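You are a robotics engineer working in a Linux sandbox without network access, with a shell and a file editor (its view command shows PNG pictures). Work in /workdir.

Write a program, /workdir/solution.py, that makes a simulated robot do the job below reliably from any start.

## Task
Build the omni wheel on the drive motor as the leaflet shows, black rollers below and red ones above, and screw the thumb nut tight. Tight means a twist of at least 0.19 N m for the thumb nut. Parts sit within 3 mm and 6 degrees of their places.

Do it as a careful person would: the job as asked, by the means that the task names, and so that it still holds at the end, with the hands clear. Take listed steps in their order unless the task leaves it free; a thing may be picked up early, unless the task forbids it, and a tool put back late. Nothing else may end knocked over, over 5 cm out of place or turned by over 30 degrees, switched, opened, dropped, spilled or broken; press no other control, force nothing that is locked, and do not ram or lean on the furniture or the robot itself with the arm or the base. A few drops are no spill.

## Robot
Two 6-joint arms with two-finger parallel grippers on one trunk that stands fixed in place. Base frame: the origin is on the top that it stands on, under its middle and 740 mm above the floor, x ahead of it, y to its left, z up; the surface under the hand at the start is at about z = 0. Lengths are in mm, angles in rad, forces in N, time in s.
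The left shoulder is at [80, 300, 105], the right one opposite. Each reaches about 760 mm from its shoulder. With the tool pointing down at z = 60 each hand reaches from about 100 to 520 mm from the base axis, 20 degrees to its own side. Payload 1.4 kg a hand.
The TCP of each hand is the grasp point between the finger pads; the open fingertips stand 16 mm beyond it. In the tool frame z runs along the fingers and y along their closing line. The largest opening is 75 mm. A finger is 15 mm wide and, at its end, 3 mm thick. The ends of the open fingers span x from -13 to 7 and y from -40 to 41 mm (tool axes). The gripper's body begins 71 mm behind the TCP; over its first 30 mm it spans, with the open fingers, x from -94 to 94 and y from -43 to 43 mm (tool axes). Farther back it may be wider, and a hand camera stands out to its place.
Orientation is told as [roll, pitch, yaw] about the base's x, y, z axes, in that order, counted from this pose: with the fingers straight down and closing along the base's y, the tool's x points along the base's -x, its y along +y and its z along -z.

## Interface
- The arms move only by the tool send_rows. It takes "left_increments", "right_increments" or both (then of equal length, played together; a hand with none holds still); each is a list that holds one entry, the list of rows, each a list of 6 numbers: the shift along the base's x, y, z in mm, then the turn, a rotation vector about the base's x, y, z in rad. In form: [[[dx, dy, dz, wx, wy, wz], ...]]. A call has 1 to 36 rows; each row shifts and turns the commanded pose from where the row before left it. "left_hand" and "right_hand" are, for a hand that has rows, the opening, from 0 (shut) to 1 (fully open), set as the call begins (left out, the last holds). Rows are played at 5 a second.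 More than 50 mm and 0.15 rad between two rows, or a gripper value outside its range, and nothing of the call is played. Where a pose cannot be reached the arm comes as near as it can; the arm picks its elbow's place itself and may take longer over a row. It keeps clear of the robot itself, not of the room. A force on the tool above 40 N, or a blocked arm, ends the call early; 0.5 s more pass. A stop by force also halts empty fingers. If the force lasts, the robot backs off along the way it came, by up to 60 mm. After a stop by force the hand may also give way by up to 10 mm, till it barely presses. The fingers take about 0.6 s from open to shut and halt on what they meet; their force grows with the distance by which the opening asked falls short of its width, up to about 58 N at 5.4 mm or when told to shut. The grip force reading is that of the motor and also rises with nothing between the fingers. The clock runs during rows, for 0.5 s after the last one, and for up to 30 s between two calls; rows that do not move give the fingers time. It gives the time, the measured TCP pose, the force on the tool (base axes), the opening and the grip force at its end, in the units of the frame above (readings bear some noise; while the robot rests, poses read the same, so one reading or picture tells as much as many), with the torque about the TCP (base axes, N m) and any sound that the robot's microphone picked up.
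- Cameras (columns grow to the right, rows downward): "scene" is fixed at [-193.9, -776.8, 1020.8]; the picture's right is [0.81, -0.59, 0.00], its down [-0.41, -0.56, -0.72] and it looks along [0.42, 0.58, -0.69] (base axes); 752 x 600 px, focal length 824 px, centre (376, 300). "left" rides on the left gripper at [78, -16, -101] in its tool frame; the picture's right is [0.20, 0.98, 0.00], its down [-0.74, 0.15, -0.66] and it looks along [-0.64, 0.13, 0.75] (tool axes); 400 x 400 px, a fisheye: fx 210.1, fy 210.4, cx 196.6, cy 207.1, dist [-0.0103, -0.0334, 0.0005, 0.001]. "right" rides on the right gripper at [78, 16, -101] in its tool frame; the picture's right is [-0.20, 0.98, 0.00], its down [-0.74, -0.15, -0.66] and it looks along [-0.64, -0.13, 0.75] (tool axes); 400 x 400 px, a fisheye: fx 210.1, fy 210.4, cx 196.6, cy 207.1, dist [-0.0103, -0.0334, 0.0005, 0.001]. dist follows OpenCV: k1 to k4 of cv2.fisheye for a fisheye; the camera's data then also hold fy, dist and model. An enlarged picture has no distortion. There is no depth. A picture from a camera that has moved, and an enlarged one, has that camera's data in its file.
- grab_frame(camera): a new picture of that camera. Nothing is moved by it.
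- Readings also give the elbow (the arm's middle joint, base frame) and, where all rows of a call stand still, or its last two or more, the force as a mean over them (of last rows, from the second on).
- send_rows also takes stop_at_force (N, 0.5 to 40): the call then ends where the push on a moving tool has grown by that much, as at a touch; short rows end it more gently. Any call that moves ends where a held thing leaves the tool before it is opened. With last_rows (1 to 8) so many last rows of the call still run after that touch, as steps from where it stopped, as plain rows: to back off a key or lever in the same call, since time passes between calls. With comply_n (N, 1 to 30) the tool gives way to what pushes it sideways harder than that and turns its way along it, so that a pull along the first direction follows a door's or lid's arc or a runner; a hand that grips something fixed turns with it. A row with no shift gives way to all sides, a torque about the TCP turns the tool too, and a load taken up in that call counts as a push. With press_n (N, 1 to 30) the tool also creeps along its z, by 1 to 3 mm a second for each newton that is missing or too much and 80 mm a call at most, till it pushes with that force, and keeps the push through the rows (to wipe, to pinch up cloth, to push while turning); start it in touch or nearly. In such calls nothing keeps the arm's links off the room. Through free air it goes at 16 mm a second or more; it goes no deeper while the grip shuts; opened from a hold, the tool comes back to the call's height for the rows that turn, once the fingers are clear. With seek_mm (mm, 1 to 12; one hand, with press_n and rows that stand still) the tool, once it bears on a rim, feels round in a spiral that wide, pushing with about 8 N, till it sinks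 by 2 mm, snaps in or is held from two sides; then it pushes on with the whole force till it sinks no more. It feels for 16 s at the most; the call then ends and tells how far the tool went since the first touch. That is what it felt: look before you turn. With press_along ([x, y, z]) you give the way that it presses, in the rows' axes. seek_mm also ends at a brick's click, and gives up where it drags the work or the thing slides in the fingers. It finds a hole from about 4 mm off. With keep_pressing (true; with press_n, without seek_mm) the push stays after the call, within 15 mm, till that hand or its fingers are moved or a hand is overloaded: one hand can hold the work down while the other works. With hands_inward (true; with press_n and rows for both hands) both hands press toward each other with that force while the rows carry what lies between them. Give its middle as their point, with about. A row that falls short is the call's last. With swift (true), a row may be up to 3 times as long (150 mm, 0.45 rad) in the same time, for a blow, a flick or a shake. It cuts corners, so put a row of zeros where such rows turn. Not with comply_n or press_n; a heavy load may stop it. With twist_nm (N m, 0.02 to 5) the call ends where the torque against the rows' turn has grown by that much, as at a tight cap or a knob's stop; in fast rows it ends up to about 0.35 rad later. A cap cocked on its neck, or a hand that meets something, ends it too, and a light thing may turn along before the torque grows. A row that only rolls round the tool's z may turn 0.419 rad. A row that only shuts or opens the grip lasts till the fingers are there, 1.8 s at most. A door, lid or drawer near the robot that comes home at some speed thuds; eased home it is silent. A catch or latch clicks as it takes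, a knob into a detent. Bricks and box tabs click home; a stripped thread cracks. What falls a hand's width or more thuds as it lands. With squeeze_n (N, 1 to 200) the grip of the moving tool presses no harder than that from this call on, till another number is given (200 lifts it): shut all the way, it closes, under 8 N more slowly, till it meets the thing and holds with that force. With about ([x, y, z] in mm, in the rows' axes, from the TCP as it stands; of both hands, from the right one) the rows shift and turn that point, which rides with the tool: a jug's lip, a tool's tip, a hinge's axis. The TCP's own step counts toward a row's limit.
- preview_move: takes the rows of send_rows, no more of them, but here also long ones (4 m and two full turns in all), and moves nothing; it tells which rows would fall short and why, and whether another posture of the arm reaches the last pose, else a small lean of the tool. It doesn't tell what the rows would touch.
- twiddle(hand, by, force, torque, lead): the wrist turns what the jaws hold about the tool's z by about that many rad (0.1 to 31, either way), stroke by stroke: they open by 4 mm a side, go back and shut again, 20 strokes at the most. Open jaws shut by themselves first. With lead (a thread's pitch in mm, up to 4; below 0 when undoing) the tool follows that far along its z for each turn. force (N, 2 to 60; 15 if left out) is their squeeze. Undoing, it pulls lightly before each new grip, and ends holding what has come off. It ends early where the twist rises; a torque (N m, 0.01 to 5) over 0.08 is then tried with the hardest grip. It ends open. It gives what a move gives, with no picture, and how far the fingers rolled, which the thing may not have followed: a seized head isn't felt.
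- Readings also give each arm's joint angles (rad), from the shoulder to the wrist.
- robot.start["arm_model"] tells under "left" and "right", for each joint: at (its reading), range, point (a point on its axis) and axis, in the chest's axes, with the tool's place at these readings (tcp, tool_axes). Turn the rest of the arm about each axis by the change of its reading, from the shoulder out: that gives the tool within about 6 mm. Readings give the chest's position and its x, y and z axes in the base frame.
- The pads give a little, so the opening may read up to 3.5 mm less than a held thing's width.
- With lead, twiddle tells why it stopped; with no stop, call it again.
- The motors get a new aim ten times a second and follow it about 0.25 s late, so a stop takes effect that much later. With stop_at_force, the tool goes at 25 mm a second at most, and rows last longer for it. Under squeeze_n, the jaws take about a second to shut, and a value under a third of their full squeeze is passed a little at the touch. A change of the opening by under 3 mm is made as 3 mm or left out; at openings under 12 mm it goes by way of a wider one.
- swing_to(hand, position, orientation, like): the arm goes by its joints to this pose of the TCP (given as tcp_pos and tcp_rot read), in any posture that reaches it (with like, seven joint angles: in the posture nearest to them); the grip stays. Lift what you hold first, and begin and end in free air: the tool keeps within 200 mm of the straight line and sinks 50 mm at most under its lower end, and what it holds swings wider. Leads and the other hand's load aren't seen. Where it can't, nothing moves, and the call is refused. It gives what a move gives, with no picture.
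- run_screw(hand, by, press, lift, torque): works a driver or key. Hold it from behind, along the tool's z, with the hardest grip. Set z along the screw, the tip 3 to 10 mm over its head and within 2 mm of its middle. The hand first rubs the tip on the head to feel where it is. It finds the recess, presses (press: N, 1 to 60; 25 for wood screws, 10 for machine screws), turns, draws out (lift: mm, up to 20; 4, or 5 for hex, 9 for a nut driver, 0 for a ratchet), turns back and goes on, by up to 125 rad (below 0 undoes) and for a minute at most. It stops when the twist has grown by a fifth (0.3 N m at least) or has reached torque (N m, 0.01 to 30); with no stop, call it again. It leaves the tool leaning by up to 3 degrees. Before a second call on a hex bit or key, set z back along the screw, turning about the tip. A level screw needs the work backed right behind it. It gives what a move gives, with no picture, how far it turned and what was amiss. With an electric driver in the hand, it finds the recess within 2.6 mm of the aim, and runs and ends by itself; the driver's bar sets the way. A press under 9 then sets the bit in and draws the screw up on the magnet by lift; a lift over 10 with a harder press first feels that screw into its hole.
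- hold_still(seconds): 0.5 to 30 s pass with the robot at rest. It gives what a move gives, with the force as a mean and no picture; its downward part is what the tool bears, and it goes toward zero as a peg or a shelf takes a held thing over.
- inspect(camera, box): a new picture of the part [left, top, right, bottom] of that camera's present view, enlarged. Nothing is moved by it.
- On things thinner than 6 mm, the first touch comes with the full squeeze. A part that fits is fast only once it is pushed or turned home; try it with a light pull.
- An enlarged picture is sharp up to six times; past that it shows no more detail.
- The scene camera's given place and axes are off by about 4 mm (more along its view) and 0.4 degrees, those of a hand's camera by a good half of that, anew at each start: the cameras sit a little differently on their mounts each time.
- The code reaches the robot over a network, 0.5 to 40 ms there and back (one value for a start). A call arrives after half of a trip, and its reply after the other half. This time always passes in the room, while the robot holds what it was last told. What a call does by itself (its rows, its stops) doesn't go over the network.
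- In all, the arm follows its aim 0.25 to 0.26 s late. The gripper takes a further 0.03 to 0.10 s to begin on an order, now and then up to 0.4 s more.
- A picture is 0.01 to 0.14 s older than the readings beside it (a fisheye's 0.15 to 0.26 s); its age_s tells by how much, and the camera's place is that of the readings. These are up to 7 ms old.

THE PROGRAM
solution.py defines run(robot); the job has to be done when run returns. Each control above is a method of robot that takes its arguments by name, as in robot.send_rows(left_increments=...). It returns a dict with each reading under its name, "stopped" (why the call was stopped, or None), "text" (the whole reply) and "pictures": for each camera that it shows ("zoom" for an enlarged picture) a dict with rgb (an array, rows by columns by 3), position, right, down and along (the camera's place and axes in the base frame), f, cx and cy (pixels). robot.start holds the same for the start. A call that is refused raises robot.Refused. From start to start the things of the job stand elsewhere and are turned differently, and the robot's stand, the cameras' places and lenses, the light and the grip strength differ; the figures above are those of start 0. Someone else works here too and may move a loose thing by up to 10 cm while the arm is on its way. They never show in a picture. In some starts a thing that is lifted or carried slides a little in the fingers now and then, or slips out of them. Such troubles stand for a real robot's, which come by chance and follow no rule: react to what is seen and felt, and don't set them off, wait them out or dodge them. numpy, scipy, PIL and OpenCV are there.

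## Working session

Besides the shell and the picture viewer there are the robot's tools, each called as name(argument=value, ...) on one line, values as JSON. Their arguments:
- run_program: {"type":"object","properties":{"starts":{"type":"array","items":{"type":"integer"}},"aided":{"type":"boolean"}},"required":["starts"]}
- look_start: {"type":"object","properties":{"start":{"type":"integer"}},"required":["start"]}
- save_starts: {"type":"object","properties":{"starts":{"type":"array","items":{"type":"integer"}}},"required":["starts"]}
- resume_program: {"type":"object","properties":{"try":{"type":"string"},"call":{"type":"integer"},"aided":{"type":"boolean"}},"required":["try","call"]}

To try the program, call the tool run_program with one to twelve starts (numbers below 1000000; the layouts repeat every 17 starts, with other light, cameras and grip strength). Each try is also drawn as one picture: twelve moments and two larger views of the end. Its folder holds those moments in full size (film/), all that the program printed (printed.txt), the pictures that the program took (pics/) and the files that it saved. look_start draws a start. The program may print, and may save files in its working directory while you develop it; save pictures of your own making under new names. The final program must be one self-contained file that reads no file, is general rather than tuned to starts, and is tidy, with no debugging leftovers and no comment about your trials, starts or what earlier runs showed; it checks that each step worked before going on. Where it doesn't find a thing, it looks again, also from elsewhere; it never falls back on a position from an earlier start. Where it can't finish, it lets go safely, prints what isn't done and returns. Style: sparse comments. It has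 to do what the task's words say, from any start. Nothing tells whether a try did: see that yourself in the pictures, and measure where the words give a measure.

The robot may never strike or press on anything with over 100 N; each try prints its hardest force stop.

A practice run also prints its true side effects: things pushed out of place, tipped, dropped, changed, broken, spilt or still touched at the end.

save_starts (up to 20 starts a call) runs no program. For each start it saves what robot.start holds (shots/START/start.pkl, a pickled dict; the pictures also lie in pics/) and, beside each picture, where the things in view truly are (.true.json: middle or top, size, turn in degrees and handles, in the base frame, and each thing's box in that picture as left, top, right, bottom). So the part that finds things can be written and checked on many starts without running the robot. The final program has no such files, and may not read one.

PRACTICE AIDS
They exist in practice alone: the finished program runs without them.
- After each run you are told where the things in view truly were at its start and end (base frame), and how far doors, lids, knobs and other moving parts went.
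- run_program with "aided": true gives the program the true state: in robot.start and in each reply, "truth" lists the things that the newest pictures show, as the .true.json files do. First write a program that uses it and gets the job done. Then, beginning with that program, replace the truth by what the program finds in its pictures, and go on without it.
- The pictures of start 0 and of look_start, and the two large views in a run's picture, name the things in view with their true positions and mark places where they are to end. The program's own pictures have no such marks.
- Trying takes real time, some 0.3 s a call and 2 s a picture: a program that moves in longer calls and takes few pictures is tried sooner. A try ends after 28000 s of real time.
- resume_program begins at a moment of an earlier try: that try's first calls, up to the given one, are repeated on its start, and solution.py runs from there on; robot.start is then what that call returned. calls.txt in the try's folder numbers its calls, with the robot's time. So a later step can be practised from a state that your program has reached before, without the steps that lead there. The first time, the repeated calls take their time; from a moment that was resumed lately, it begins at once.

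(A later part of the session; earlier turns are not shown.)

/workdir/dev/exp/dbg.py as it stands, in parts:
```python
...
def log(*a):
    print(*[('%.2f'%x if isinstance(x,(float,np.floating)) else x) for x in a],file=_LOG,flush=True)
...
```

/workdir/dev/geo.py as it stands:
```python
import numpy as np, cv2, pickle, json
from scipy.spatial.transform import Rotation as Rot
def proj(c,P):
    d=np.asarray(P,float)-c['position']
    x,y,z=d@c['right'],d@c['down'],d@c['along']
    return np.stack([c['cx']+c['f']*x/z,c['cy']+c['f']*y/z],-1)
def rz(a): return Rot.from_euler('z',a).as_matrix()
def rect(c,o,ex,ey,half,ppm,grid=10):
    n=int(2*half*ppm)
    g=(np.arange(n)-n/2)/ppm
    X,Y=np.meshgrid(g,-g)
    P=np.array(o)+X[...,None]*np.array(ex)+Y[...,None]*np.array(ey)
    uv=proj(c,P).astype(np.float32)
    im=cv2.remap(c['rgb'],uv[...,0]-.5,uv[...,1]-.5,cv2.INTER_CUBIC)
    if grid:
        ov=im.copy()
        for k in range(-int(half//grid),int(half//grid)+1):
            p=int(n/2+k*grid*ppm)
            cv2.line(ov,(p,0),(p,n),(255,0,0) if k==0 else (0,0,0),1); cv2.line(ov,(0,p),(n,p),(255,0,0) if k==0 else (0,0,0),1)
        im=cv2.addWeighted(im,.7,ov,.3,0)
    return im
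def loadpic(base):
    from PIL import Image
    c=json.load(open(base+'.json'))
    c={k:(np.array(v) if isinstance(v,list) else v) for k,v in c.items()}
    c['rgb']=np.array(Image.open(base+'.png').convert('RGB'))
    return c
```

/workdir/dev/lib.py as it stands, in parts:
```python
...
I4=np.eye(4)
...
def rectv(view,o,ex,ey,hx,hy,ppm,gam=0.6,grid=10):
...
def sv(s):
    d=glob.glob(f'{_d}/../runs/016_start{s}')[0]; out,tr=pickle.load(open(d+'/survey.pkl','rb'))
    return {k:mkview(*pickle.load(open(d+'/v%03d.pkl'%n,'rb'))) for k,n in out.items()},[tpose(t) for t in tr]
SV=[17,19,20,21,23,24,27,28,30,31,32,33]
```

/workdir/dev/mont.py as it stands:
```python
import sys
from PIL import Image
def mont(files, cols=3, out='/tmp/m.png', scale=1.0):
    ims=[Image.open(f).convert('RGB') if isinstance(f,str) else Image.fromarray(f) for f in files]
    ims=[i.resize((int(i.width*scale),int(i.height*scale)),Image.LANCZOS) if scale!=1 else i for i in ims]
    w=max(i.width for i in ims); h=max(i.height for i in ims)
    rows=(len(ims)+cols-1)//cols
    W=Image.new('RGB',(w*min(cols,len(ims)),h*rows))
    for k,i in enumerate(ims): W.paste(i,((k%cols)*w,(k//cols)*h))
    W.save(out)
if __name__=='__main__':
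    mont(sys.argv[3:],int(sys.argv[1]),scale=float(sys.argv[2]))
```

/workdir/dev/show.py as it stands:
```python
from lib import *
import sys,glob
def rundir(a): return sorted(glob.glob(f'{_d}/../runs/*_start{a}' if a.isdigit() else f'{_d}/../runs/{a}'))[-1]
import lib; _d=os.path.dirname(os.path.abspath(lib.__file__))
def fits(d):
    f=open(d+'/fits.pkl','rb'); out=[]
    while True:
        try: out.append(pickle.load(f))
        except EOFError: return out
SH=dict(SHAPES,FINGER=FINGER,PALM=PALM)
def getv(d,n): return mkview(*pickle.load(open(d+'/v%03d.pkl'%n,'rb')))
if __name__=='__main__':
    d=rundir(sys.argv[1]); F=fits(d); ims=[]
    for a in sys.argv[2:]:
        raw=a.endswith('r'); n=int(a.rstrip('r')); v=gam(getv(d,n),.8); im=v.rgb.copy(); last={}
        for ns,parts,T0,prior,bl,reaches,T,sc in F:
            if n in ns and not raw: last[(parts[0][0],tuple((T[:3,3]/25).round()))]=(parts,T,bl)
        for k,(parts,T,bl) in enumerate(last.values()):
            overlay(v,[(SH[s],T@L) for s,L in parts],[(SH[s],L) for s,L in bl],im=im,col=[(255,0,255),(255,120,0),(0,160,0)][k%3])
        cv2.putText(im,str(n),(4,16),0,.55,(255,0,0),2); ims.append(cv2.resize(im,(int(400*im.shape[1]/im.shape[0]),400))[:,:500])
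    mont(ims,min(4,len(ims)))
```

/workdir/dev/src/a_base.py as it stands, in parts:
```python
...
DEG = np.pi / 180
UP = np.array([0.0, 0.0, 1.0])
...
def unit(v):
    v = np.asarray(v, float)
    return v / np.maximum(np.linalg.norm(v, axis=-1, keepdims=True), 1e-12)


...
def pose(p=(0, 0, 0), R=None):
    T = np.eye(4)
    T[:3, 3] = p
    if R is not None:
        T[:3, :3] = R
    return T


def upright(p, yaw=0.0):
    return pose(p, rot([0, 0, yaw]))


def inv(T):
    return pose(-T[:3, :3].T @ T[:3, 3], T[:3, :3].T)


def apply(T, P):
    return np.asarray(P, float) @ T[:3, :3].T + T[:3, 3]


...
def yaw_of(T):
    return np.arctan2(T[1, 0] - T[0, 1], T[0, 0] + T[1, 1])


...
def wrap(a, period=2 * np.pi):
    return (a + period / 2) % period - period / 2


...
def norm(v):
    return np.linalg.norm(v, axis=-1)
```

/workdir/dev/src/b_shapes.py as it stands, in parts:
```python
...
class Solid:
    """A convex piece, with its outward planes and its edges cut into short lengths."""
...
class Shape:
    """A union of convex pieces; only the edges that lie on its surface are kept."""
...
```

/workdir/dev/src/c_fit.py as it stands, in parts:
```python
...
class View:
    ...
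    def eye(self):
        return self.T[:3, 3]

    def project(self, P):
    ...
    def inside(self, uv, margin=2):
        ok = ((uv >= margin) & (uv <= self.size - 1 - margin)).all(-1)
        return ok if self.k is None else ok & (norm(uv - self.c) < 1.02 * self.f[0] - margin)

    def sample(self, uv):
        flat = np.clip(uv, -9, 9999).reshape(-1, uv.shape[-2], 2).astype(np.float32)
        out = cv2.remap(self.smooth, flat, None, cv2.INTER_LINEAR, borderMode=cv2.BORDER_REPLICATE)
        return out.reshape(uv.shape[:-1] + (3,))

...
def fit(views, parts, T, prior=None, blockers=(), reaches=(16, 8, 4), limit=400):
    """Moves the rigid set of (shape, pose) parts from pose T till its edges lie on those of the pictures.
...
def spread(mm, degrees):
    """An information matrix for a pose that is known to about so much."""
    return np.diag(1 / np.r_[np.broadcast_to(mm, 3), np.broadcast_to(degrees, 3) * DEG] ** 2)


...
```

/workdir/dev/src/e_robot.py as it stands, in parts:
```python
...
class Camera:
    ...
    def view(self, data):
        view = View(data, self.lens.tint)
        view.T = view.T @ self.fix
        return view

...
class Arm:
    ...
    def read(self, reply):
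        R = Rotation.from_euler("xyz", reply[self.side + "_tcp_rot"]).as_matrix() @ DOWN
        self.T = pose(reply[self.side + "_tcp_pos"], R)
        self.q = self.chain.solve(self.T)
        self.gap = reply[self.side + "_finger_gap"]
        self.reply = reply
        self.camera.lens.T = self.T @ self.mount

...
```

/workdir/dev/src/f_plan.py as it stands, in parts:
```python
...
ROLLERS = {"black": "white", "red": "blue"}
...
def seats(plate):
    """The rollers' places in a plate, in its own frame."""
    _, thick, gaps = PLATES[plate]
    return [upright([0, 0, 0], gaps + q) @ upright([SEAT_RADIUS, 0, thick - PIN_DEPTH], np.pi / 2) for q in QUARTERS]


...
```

View /tmp/m.png

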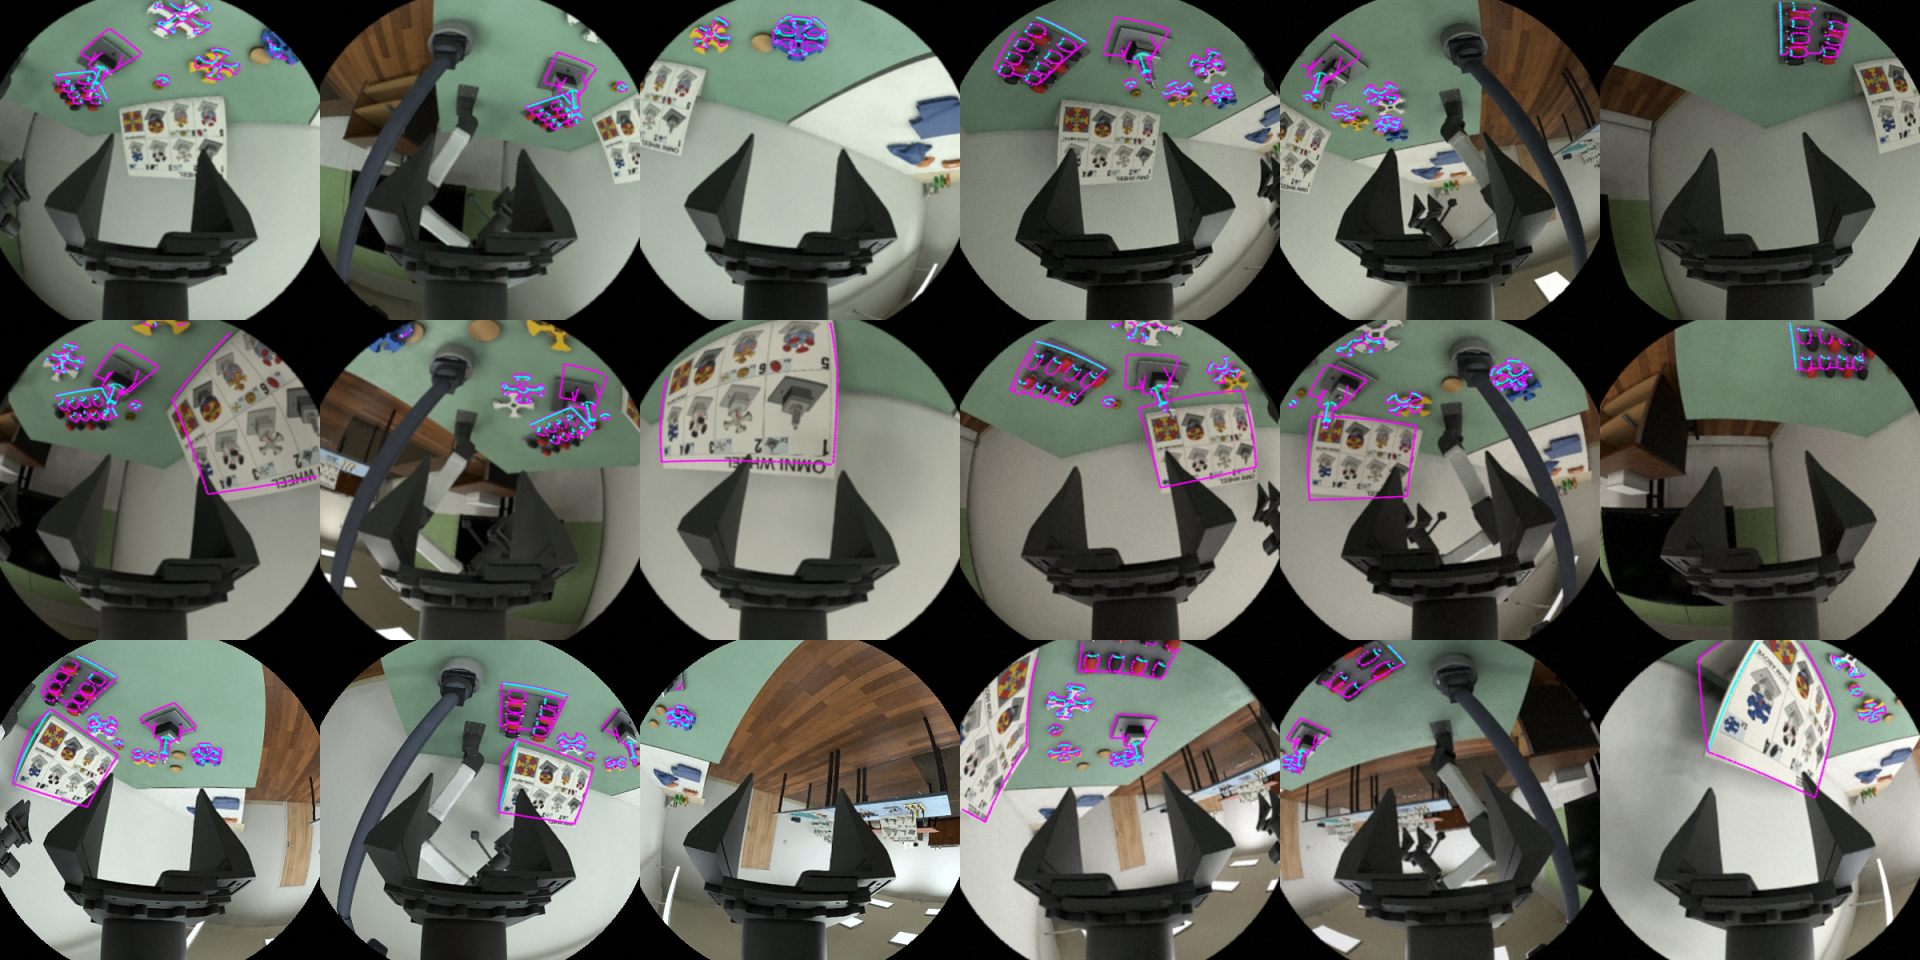

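```bash
cd /workdir/dev; python3 - <<'E'
from lib import *
c,s_=np.cos(62*DEG),np.sin(62*DEG)
ims=[]
for s,k in ((21,'s1'),(27,'s1'),(27,'s0')):
    V,L=sv(s); T=[T for n,T in L if n=='leaflet'][0]
    ims.append(rectv(V[k],apply(T,[0,-97+152*c,152*s_]),T[:3,0],-T[:3,:3]@[0,c,s_],230,180,1.35,1,50))
ims+= [cv2.resize(sv(s)[0]['s1'].rgb,(621,486)) for s in (19,24,31)]
mont(ims,3)
E
```

```text
(no output)
```

View /tmp/m.png

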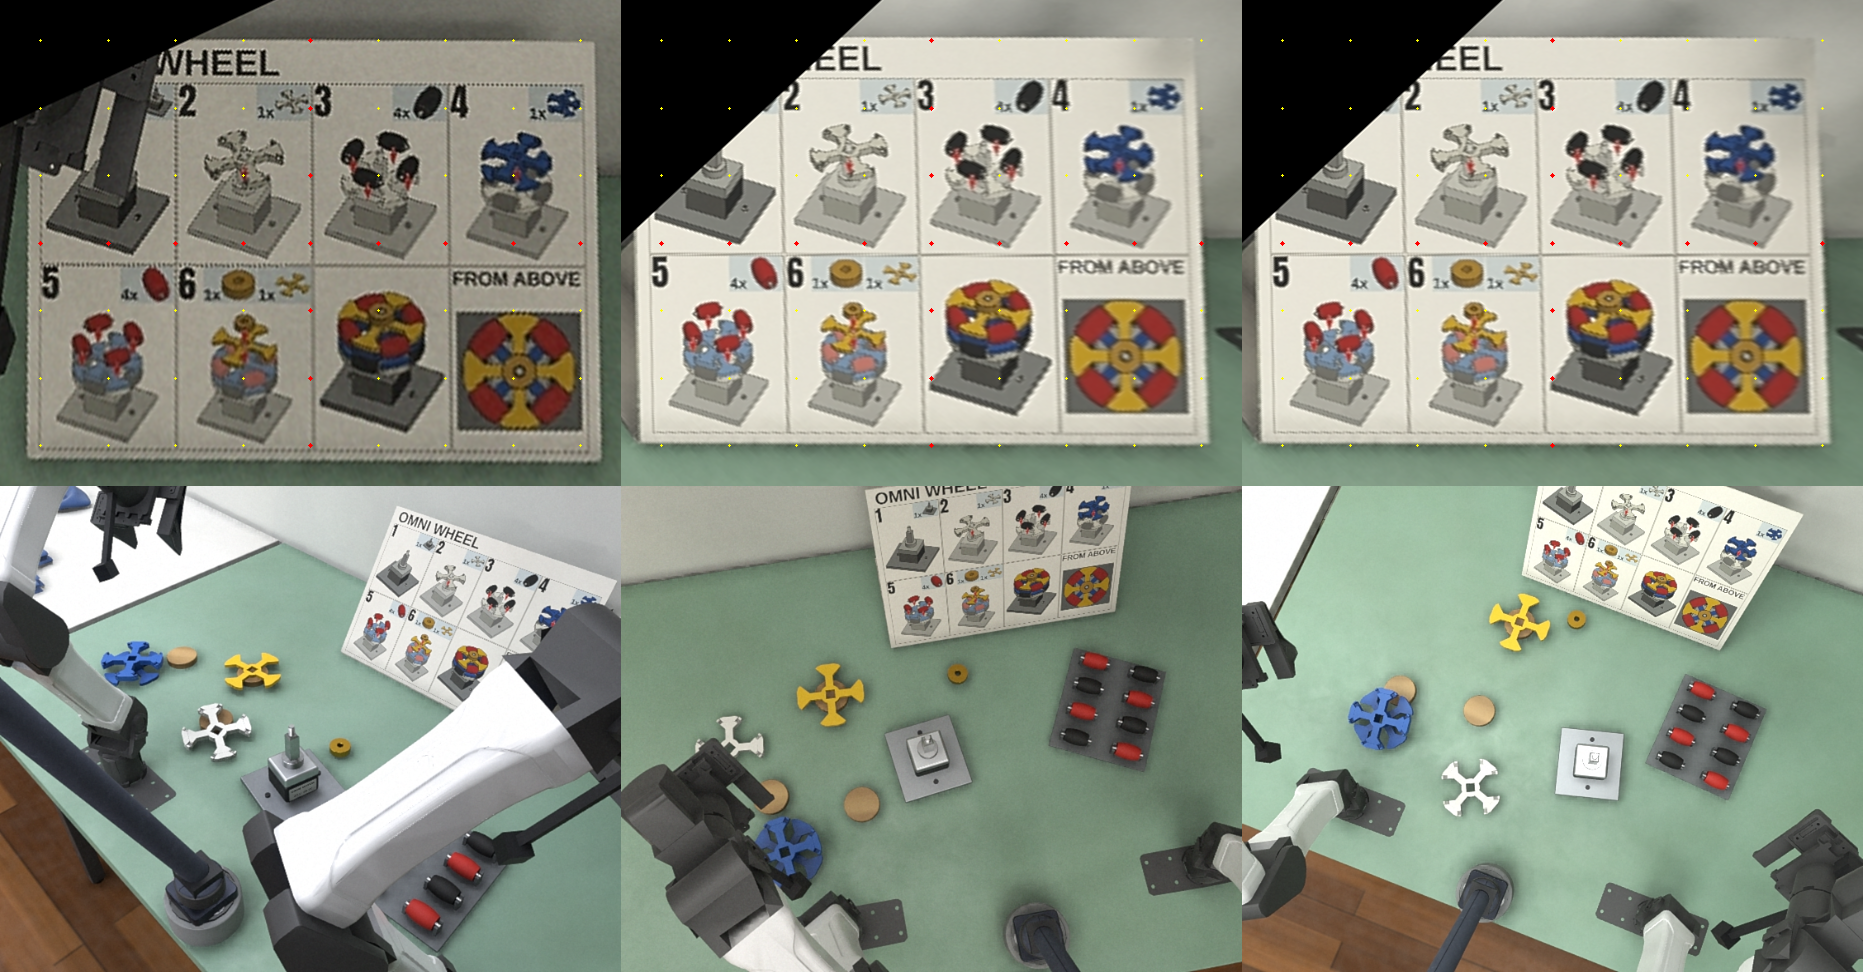

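```bash
cd /workdir/dev; cat >> src/c_fit.py <<'E'


def grounded(view, p, z):
    """The point at the same bearing and distance from the camera, but at a known height."""
    d, drop = p - view.eye, z - view.eye[2]
    return view.eye + unit(d * [1, 1, 0]) * np.sqrt(max(d @ d - drop ** 2, 1)) + drop * UP


DRAWINGS = {  # the leaflet's main blots by colour: right and up from the middle of the sheet, radius
    (0.7, 0.7, 0.7): [(-52, 22, 28), (48, 20, 26), (152, 20, 26), (-152, -108, 28), (-50, -110, 28)],
    (0.35, 0.35, 0.35): [(-150, 22, 34), (48, 62, 24), (55, -105, 36)],
    (0.2, 0.3, 0.55): [(152, 63, 26), (182, 105, 12)],
    (0.7, 0.45, 0.5): [(-153, -68, 24), (-115, -26, 12)],
    (0.7, 0.4, 0.2): [(-50, -70, 18), (-53, -26, 13), (52, -55, 31), (152, -90, 47)],
}


def leaflet_match(view, places, step):
    """How well the picture agrees with the leaflet standing at each of the places (x, y, z, yaw)."""
    u, v = (a.ravel() for a in np.meshgrid(np.arange(-200, 201, step), np.arange(135, -170, -step)))
    ink = np.where(v[:, None] < -152, [0.55, 0.7, 0.58], 1.0)
    for colour, blots in DRAWINGS.items():
        for a, b, r in blots:
            ink[np.hypot(u - a, v - b) < r] = colour
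    y, (c, s) = -97 + 0.47 * (v + 152), (f(places[:, 3:]) for f in (np.cos, np.sin))
    uv = view.project(places[:, None, :3] + np.stack([c * u - s * y, s * u + c * y, 0.88 * (v + 152) + 0 * c], -1))
    w = view.inside(uv)[..., None] + 1e-6
    seen, ink = (x - (w * x).sum(1, keepdims=True) / w.sum(1, keepdims=True)
                 for x in (np.log(view.sample(uv) + 14), np.log(ink)[None]))
    seen, ink = (w * (x - 0.6 * x.mean(2, keepdims=True)) for x in (seen, ink))
    return (seen * ink).sum((1, 2)) / np.sqrt((seen ** 2).sum((1, 2)) * (ink ** 2).sum((1, 2)) + 1e-3) * w.mean((1, 2)) ** 0.5


def find_leaflet(view, heights):
    """The leaflet's pose and its score; it is taken to face the middle of the table."""
    places = np.array([(x, y, z, np.arctan2(y, x - 250) - np.pi / 2 + a * DEG) for x in range(150, 851, 25)
                       for y in range(-550, 551, 25) for z in heights for a in range(-56, 57, 7)
                       if 200 < np.hypot(x - 250, y) < 620])
    rng = np.random.default_rng(0)
    for step, keep, sway in ((50, 1500, 0), (25, 30, 0), (12, 8, 12), (12, 4, 8), (12, 3, 4), (12, 1, 2)):
        sizes = sway * np.array([1, 1, 1 if len(heights) > 1 else 0.1, 0.005])
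        places = np.r_[places, np.repeat(places, 40 * (sway > 0), 0) + rng.normal(size=(40 * (sway > 0) * len(places), 4)) * sizes]
        scores = np.concatenate([leaflet_match(view, some, step) for some in np.array_split(places, len(places) // 3000 + 1)])
        places = places[np.argsort(-scores)[:keep]]
    return upright(grounded(view, places[0, :3], 0), places[0, 3]), scores.max()
E
cat > l1.py <<'E'
from lib import *
import sys
for s in SV:
    V,L=sv(s); tr=[T for n,T in L if n=='leaflet']; o=[]
    for k in('s1','l35','r35'):
        t=time.time(); T,sc=find_leaflet(V[k],[0] if k[0]=='s' else [-45,-22,0,22,45])
        o.append('%s %.2f (%4.0f %4.0f %4.0f)'%(k,sc,*T[:2,3],yaw_of(T)/DEG))
    print(s,' | '.join(o),'%.1fs'%(time.time()-t),[(T[:2,3],yaw_of(T)/DEG) for T in tr],flush=True)
E
python3 l1.py
```

```text
17 s1 0.41 ( 683   30  -91) | l35 0.52 ( 665    7  -89) | r35 0.62 ( 674   33  -91) 2.0s []
19 s1 0.36 ( 671  198  -84) | l35 0.52 ( 690   84  -88) | r35 0.68 ( 713  104  -85) 2.3s []
20 s1 0.55 ( 669  -47  -88) | l35 0.67 ( 667  -24  -85) | r35 0.60 ( 651   -9  -86) 2.1s []
21 s1 0.63 ( 404  283  -43) | l35 0.57 ( 388  267  -43) | r35 0.53 ( 407  298  -49) 2.2s [(array([404., 284.]), np.float64(-44.0))]
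23 s1 0.44 ( 369 -460  -97) | l35 0.64 ( 737 -111 -102) | r35 0.66 ( 659  -54  -95) 2.1s []
24 s1 0.67 ( 648  -63  -89) | l35 0.67 ( 708 -117 -101) | r35 0.61 ( 660  -55  -88) 2.0s []
27 s1 0.68 ( 442 -394  179) | l35 0.61 ( 461 -421  174) | r35 0.69 ( 457 -389  180) 2.3s [(array([ 439., -389.]), np.float64(179.0))]
28 s1 0.58 ( 635  -63  -91) | l35 0.60 ( 619  -43  -84) | r35 0.65 ( 654  -81  -92) 2.2s []
30 s1 0.70 ( 634   55  -87) | l35 0.69 ( 626   49  -84) | r35 0.61 ( 617   83  -84) 2.3s []
31 s1 0.67 ( 711  -43  -92) | l35 0.59 ( 845 -137 -111) | r35 0.57 ( 707  -46  -96) 2.3s []
32 s1 0.69 ( 696   70  -88) | l35 0.43 ( 669   77  -80) | r35 0.66 ( 743   79  -83) 2.4s []
33 s1 0.42 ( 694  116  -91) | l35 0.64 ( 693  108  -90) | r35 0.69 ( 658   97  -94) 2.5s []
```

```bash
cd /workdir/dev; python3 - <<'E'
from lib import *
c,s_=np.cos(62*DEG),np.sin(62*DEG)
ims=[]
for s,k,tr in ((31,'l35',(711,-43,-92)),(24,'l35',(648,-63,-89)),(32,'r35',(696,70,-88))):
    v=sv(s)[0][k]; rng=np.random.default_rng(0)
    P=np.array([[tr[0],tr[1],0,tr[2]*DEG]])
    for sw in(25,15,10,6,3):
        P=np.r_[P,np.repeat(P,150,0)+rng.normal(size=(150*len(P),4))*sw*np.array([.3,1,1,.002])]; sc=leaflet_match(v,P,12); P=P[np.argsort(-sc)[:3]]
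    print(P[0],sc.max()); T=upright(P[0,:3],P[0,3])
    ims.append(rectv(v,apply(T,[0,-97+152*c,152*s_]),T[:3,0],-T[:3,:3]@[0,c,s_],230,180,1.2,1,50))
mont(ims,3)
E
```

```text
[730.9  -58.85  -9.8   -1.71] 0.5565567067571867
[664.57 -87.03 -27.36  -1.71] 0.6329949351922879
[710.52  60.61  28.78  -1.49] 0.613949343672561
```

View /tmp/m.png

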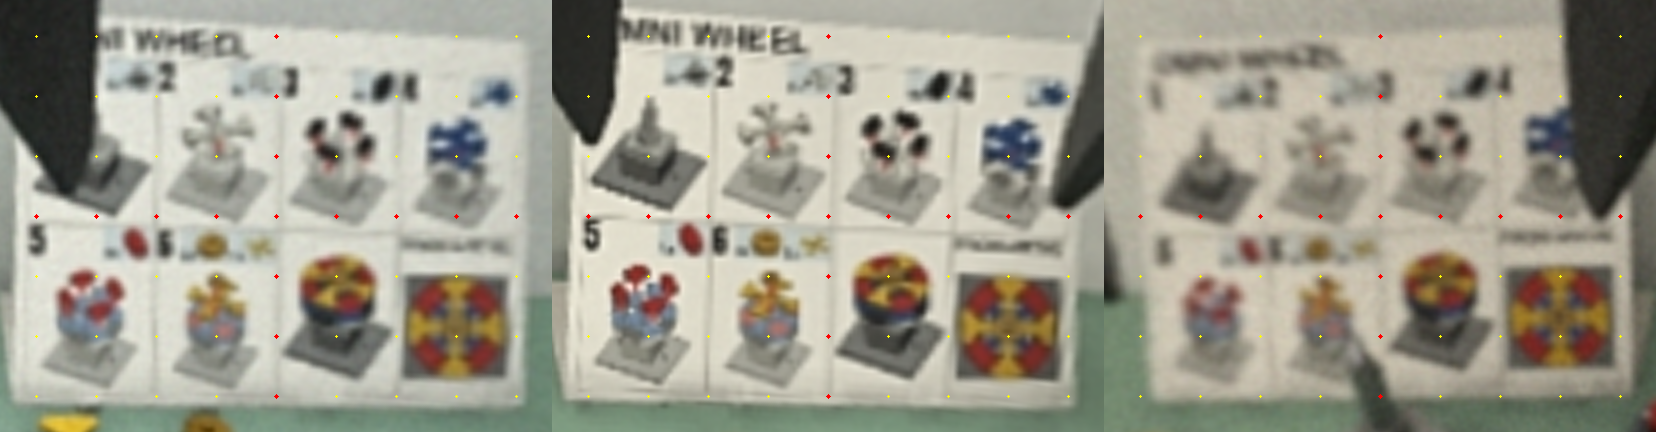

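```bash
cd /workdir/dev; cat > l1.py <<'E'
from lib import *
import sys
SHEET=Shape([Solid([(x,y+e,z) for x in(-210,210) for y,z in((-97,0),(46,268)) for e in(0,2)],"grey")])
TR={17:(673,13,-93),20:(669,-47,-88),21:(404,284,-44),24:(648,-63,-89),27:(439,-389,179),28:(635,-63,-91),30:(634,55,-87),31:(711,-43,-92),32:(696,70,-88),33:(694,116,-91),19:(700,95,-86),23:(659,-54,-95)}
import lib
src=open('src/c_fit.py').read(); src=src[src.index('def find_leaflet'):].replace('upright(grounded(view, places[0, :3], 0), places[0, 3])','upright(places[0,:3],places[0,3])'); exec(src)
for s in SV:
    V,L=sv(s); o=[]
    for k in('s1','l35','r35'):
        v=V[k]; T,sc=find_leaflet(v,[0] if k[0]=='s' else [-45,-22,0,22,45]); tr=np.array(TR[s])
        P=pose([0,-25,134]); A=T@P
        f=fit([v],[(SHEET,inv(P))],A,(A,spread(40,8) if k[0]!='s' else spread([30,30,4],[.5,.5,8])),(),(12,8,5,3)); U=f.T
        p=grounded(v,U[:3,3],134); U=upright(p,yaw_of(U))@inv(P); g=grounded(v,T[:3,3],0)
        o.append('%s %.2f (%4.0f %4.0f %3.0f) %.2f (%4.0f %4.0f %3.0f)'%(k,sc,*g[:2]-tr[:2],wrap(yaw_of(T)/DEG-tr[2],360),f.score,*U[:2,3]-tr[:2],wrap(yaw_of(U)/DEG-tr[2],360)))
    print(s,' | '.join(o),flush=True)
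E
python3 l1.py
```

```text
17 s1 0.41 (  10   17   2) 0.77 (   2    9   1) | l35 0.52 (  -8   -6   4) 0.83 (   0   -9  -0) | r35 0.62 (   1   20   2) 0.78 (  -0   16   3)
19 s1 0.36 ( -29  103   2) 0.51 ( -41   96  -0) | l35 0.52 ( -10  -11  -2) 0.78 ( -17   -7  -4) | r35 0.68 (  13    9   1) 0.75 ( -24  -12  -0)
20 s1 0.55 (   0    0   0) 0.61 ( -15    4   2) | l35 0.67 (  -2   23   3) 0.80 (  -7   26   1) | r35 0.60 ( -18   38   2) 0.79 ( -24   32   3)
21 s1 0.63 (  -0   -1   1) 0.89 (  -5   -5  -0) | l35 0.57 ( -16  -17   1) 0.79 (   7  -15  -2) | r35 0.53 (   3   14  -5) 0.75 (  -1    2  -3)
23 s1 0.44 (-290 -406  -2) 0.09 (-273 -421   1) | l35 0.64 (  78  -57  -7) 0.58 (  33  -53   3) | r35 0.66 (  -0    0  -0) 0.71 ( -15   -8  -2)
24 s1 0.67 (   0    0  -0) 0.96 (   3   -2  -1) | l35 0.67 (  60  -54 -12) 0.75 (   7  -19  -8) | r35 0.61 (  12    8   1) 0.74 (  -5    0  -2)
27 s1 0.68 (   3   -5   0) 0.86 (  -3  -10  -1) | l35 0.61 (  22  -32  -5) 0.74 (  14  -12  -2) | r35 0.69 (  18   -0   1) 0.84 (  38   -3   1)
28 s1 0.58 (  -0   -0  -0) 0.81 (  -6    3  -1) | l35 0.60 ( -16   20   7) 0.76 (  -4   15   2) | r35 0.65 (  19  -18  -1) 0.78 (   4  -25  -4)
30 s1 0.70 (  -0    0  -0) 0.91 ( -19   -1  -0) | l35 0.69 (  -8   -6   3) 0.81 (   4   -6  -2) | r35 0.61 ( -17   28   3) 0.68 ( -21   23   2)
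31 s1 0.67 (  -0   -0   0) 0.93 ( -21   -3   0) | l35 0.59 ( 134  -94 -19) 0.53 (  97  -89 -10) | r35 0.57 (  -4   -3  -4) 0.81 ( -10   -5   0)
32 s1 0.69 (   0   -0  -0) 0.93 ( -21    3  -1) | l35 0.43 ( -27    7   8) 0.73 ( -10    3   1) | r35 0.66 (  47    9   5) 0.66 (  55   -0   6)
33 s1 0.42 (  -0    0  -0) 0.78 ( -10  -12   0) | l35 0.64 (  -1   -8   1) 0.81 ( -24    4  -2) | r35 0.69 ( -36  -19  -3) 0.79 ( -37  -23  -1)
```

```bash
cd /workdir/dev; grep -E "nut left|nutlook" ../runs/015_start0/log.txt | cut -c1-100 | awk 'NR<6||NR>22' | head -16; cat > l2.py <<'E'
from show import *
for s in('015_start9','015_start12'):
    d=rundir(s); F=fits(d); L=[l for l in open(d+'/log.txt') if l.startswith('  fit') or l.startswith('LIES')]
    k=-1
    for l in L:
        if l.startswith('  fit'): k+=1; continue
        name=l.split()[1]
        if name not in ROLLERS: continue
        ns,parts,T0,prior,bl,reaches,T,sc=F[k]; ns2,parts2,_,_,bl2,_,A,_=F[k-1]
        v=getv(d,ns[1]); plate=[A@L_ for n,L_ in parts2 if n==ROLLERS[name]][0]; o=[]
        for S in seats(ROLLERS[name]):
            X=plate@S; B=[(SH[n],L_) for n,L_ in bl]+[(SH[name],T)]; there=[norm(L_[:3,3]-X[:3,3])<10 and n_ is SH[name] for n_,L_ in B]
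            f=fit([v],[(SH[name],I4)],X,(X,spread(2,3)),[b for b,t in zip(B,there) if not t],(8,4,3))
            o.append('%s %.2f n%3d d%.1f'%('IN ' if any(there) else 'out',f.score,f.count,norm(f.T[:3,3]-X[:3,3])))
        print(name,' | '.join(o))
E
python3 l2.py
```

```text
nut left [-0.3  0.2 -4.4 -0.2 -0.  -1. ] read 160.00 [-3.0, 3.8, -4.4]
nut left [-0.2  0.2 -4.5 -0.2 -0.3 -1.2] read 159.70 [-2.4, 5.8, -2.6]
nutlook [  0.1  -0.1 140.1   0.2   0.8   0. ] 0.24 axis [303.7 -57.7 145.3] tilt [0.  2.5]
nutlook [ -0.2  -0.  136.   -0.2  -0.3   0. ] 0.79 axis [304.6 -57.8 143.1] tilt [0.7 2.8]
nutlook [ -0.3   0.1 135.9   0.   -0.2  -0. ] 0.79 axis [304.6 -57.4 143.2] tilt [0.8 2.8]
nutlook [  0.   -0.3 131.8   0.2   0.2   0. ] 0.76 axis [304.  -57.3 143.7] tilt [0.7 2.9]
nutlook [  0.1   0.4 131.5   0.8  -0.1  -0. ] 0.79 axis [303.9 -57.1 143.8] tilt [0.7 3. ]
nutlook [ -0.    0.3 131.1   0.7   0.3  -0. ] 0.77 axis [304.2 -57.2 143.4] tilt [0.7 2.9]
nutlook [  0.2   0.1 131.1   0.1  -0.2  -0. ] 0.73 axis [304.5 -57.3 144.3] tilt [0.5 3.1]
nutlook [  0.1  -0.3 130.8   0.    0.4   0. ] 0.75 axis [304.3 -57.4 144. ] tilt [0.7 3. ]
nutlook [  0.2  -0.4 130.9   0.4  -0.2  -0. ] 0.74 axis [304.  -57.3 143.6] tilt [0.8 3. ]
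nutlook [ -0.2  -0.2 130.4   0.2   0.4   0. ] 0.74 axis [304.6 -57.3 143.2] tilt [0.8 2.8]
nutlook [  0.1   0.2 130.1   0.6  -0.3  -0. ] 0.75 axis [303.9 -57.3 143.7] tilt [0.7 2.9]
nutlook [  0.5  -0.3 129.5  -0.1  -0.6   0. ] 0.71 axis [302.1 -57.8 144.7] tilt [0.  2.4]
nutlook [ -0.1   0.6 129.4   0.7   0.5  -0. ] 0.72 axis [304.4 -57.  143.3] tilt [0.7 2.9]
nutlook [ -0.    0.6 129.4   0.6  -0.1  -0. ] 0.76 axis [303.7 -57.2 143.7] tilt [0.6 2.9]
black out 0.67 n 16 d0.8 | IN  0.82 n108 d1.0 | out 0.16 n136 d1.7 | out 0.19 n109 d1.1
black out 0.05 n111 d0.9 | IN  0.70 n 39 d0.6 | IN  0.86 n148 d0.9 | out 0.06 n129 d1.4
black IN  0.88 n132 d1.2 | IN  0.82 n 31 d0.8 | IN  0.90 n132 d1.2 | out 0.20 n113 d1.2
black IN  0.84 n144 d0.5 | IN  0.90 n111 d1.3 | IN  0.83 n 49 d0.6 | IN  0.88 n140 d0.8
red IN  0.85 n133 d0.7 | out 0.10 n 65 d0.8 | out 0.01 n120 d0.1 | out 0.00 n152 d0.0
red IN  0.84 n 46 d0.8 | IN  0.78 n122 d0.3 | out 0.00 n157 d0.0 | out 0.00 n107 d0.1
red IN  0.90 n108 d0.4 | IN  0.67 n 76 d0.9 | IN  0.83 n146 d0.6 | out 0.01 n144 d0.3
red IN  0.93 n 62 d0.8 | IN  0.89 n131 d1.0 | IN  0.83 n157 d1.1 | IN  0.83 n147 d0.6
black out 0.13 n 35 d0.7 | out 0.04 n115 d0.7 | out 0.21 n139 d1.7 | IN  0.88 n137 d1.5
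black IN  0.84 n126 d1.5 | out 0.16 n129 d1.6 | out 0.22 n118 d1.0 | IN  0.76 n 20 d0.3
black IN  0.77 n 47 d1.2 | IN  0.84 n143 d1.0 | out 0.11 n138 d1.0 | IN  0.89 n115 d1.5
black IN  0.91 n124 d1.5 | IN  0.94 n136 d0.2 | IN  0.86 n134 d1.2 | IN  0.68 n 36 d0.8
red out 0.06 n 76 d0.8 | out 0.00 n128 d0.0 | out 0.00 n139 d0.0 | IN  0.88 n132 d0.5
red IN  0.82 n148 d0.6 | out 0.01 n151 d0.1 | out 0.01 n124 d0.3 | IN  0.77 n 79 d0.9
red IN  0.82 n 86 d1.0 | IN  0.86 n145 d0.6 | out 0.01 n147 d0.2 | IN  0.85 n120 d0.7
red IN  0.86 n135 d0.8 | IN  0.79 n162 d1.5 | IN  0.84 n141 d0.4 | IN  0.87 n 74 d0.6
```

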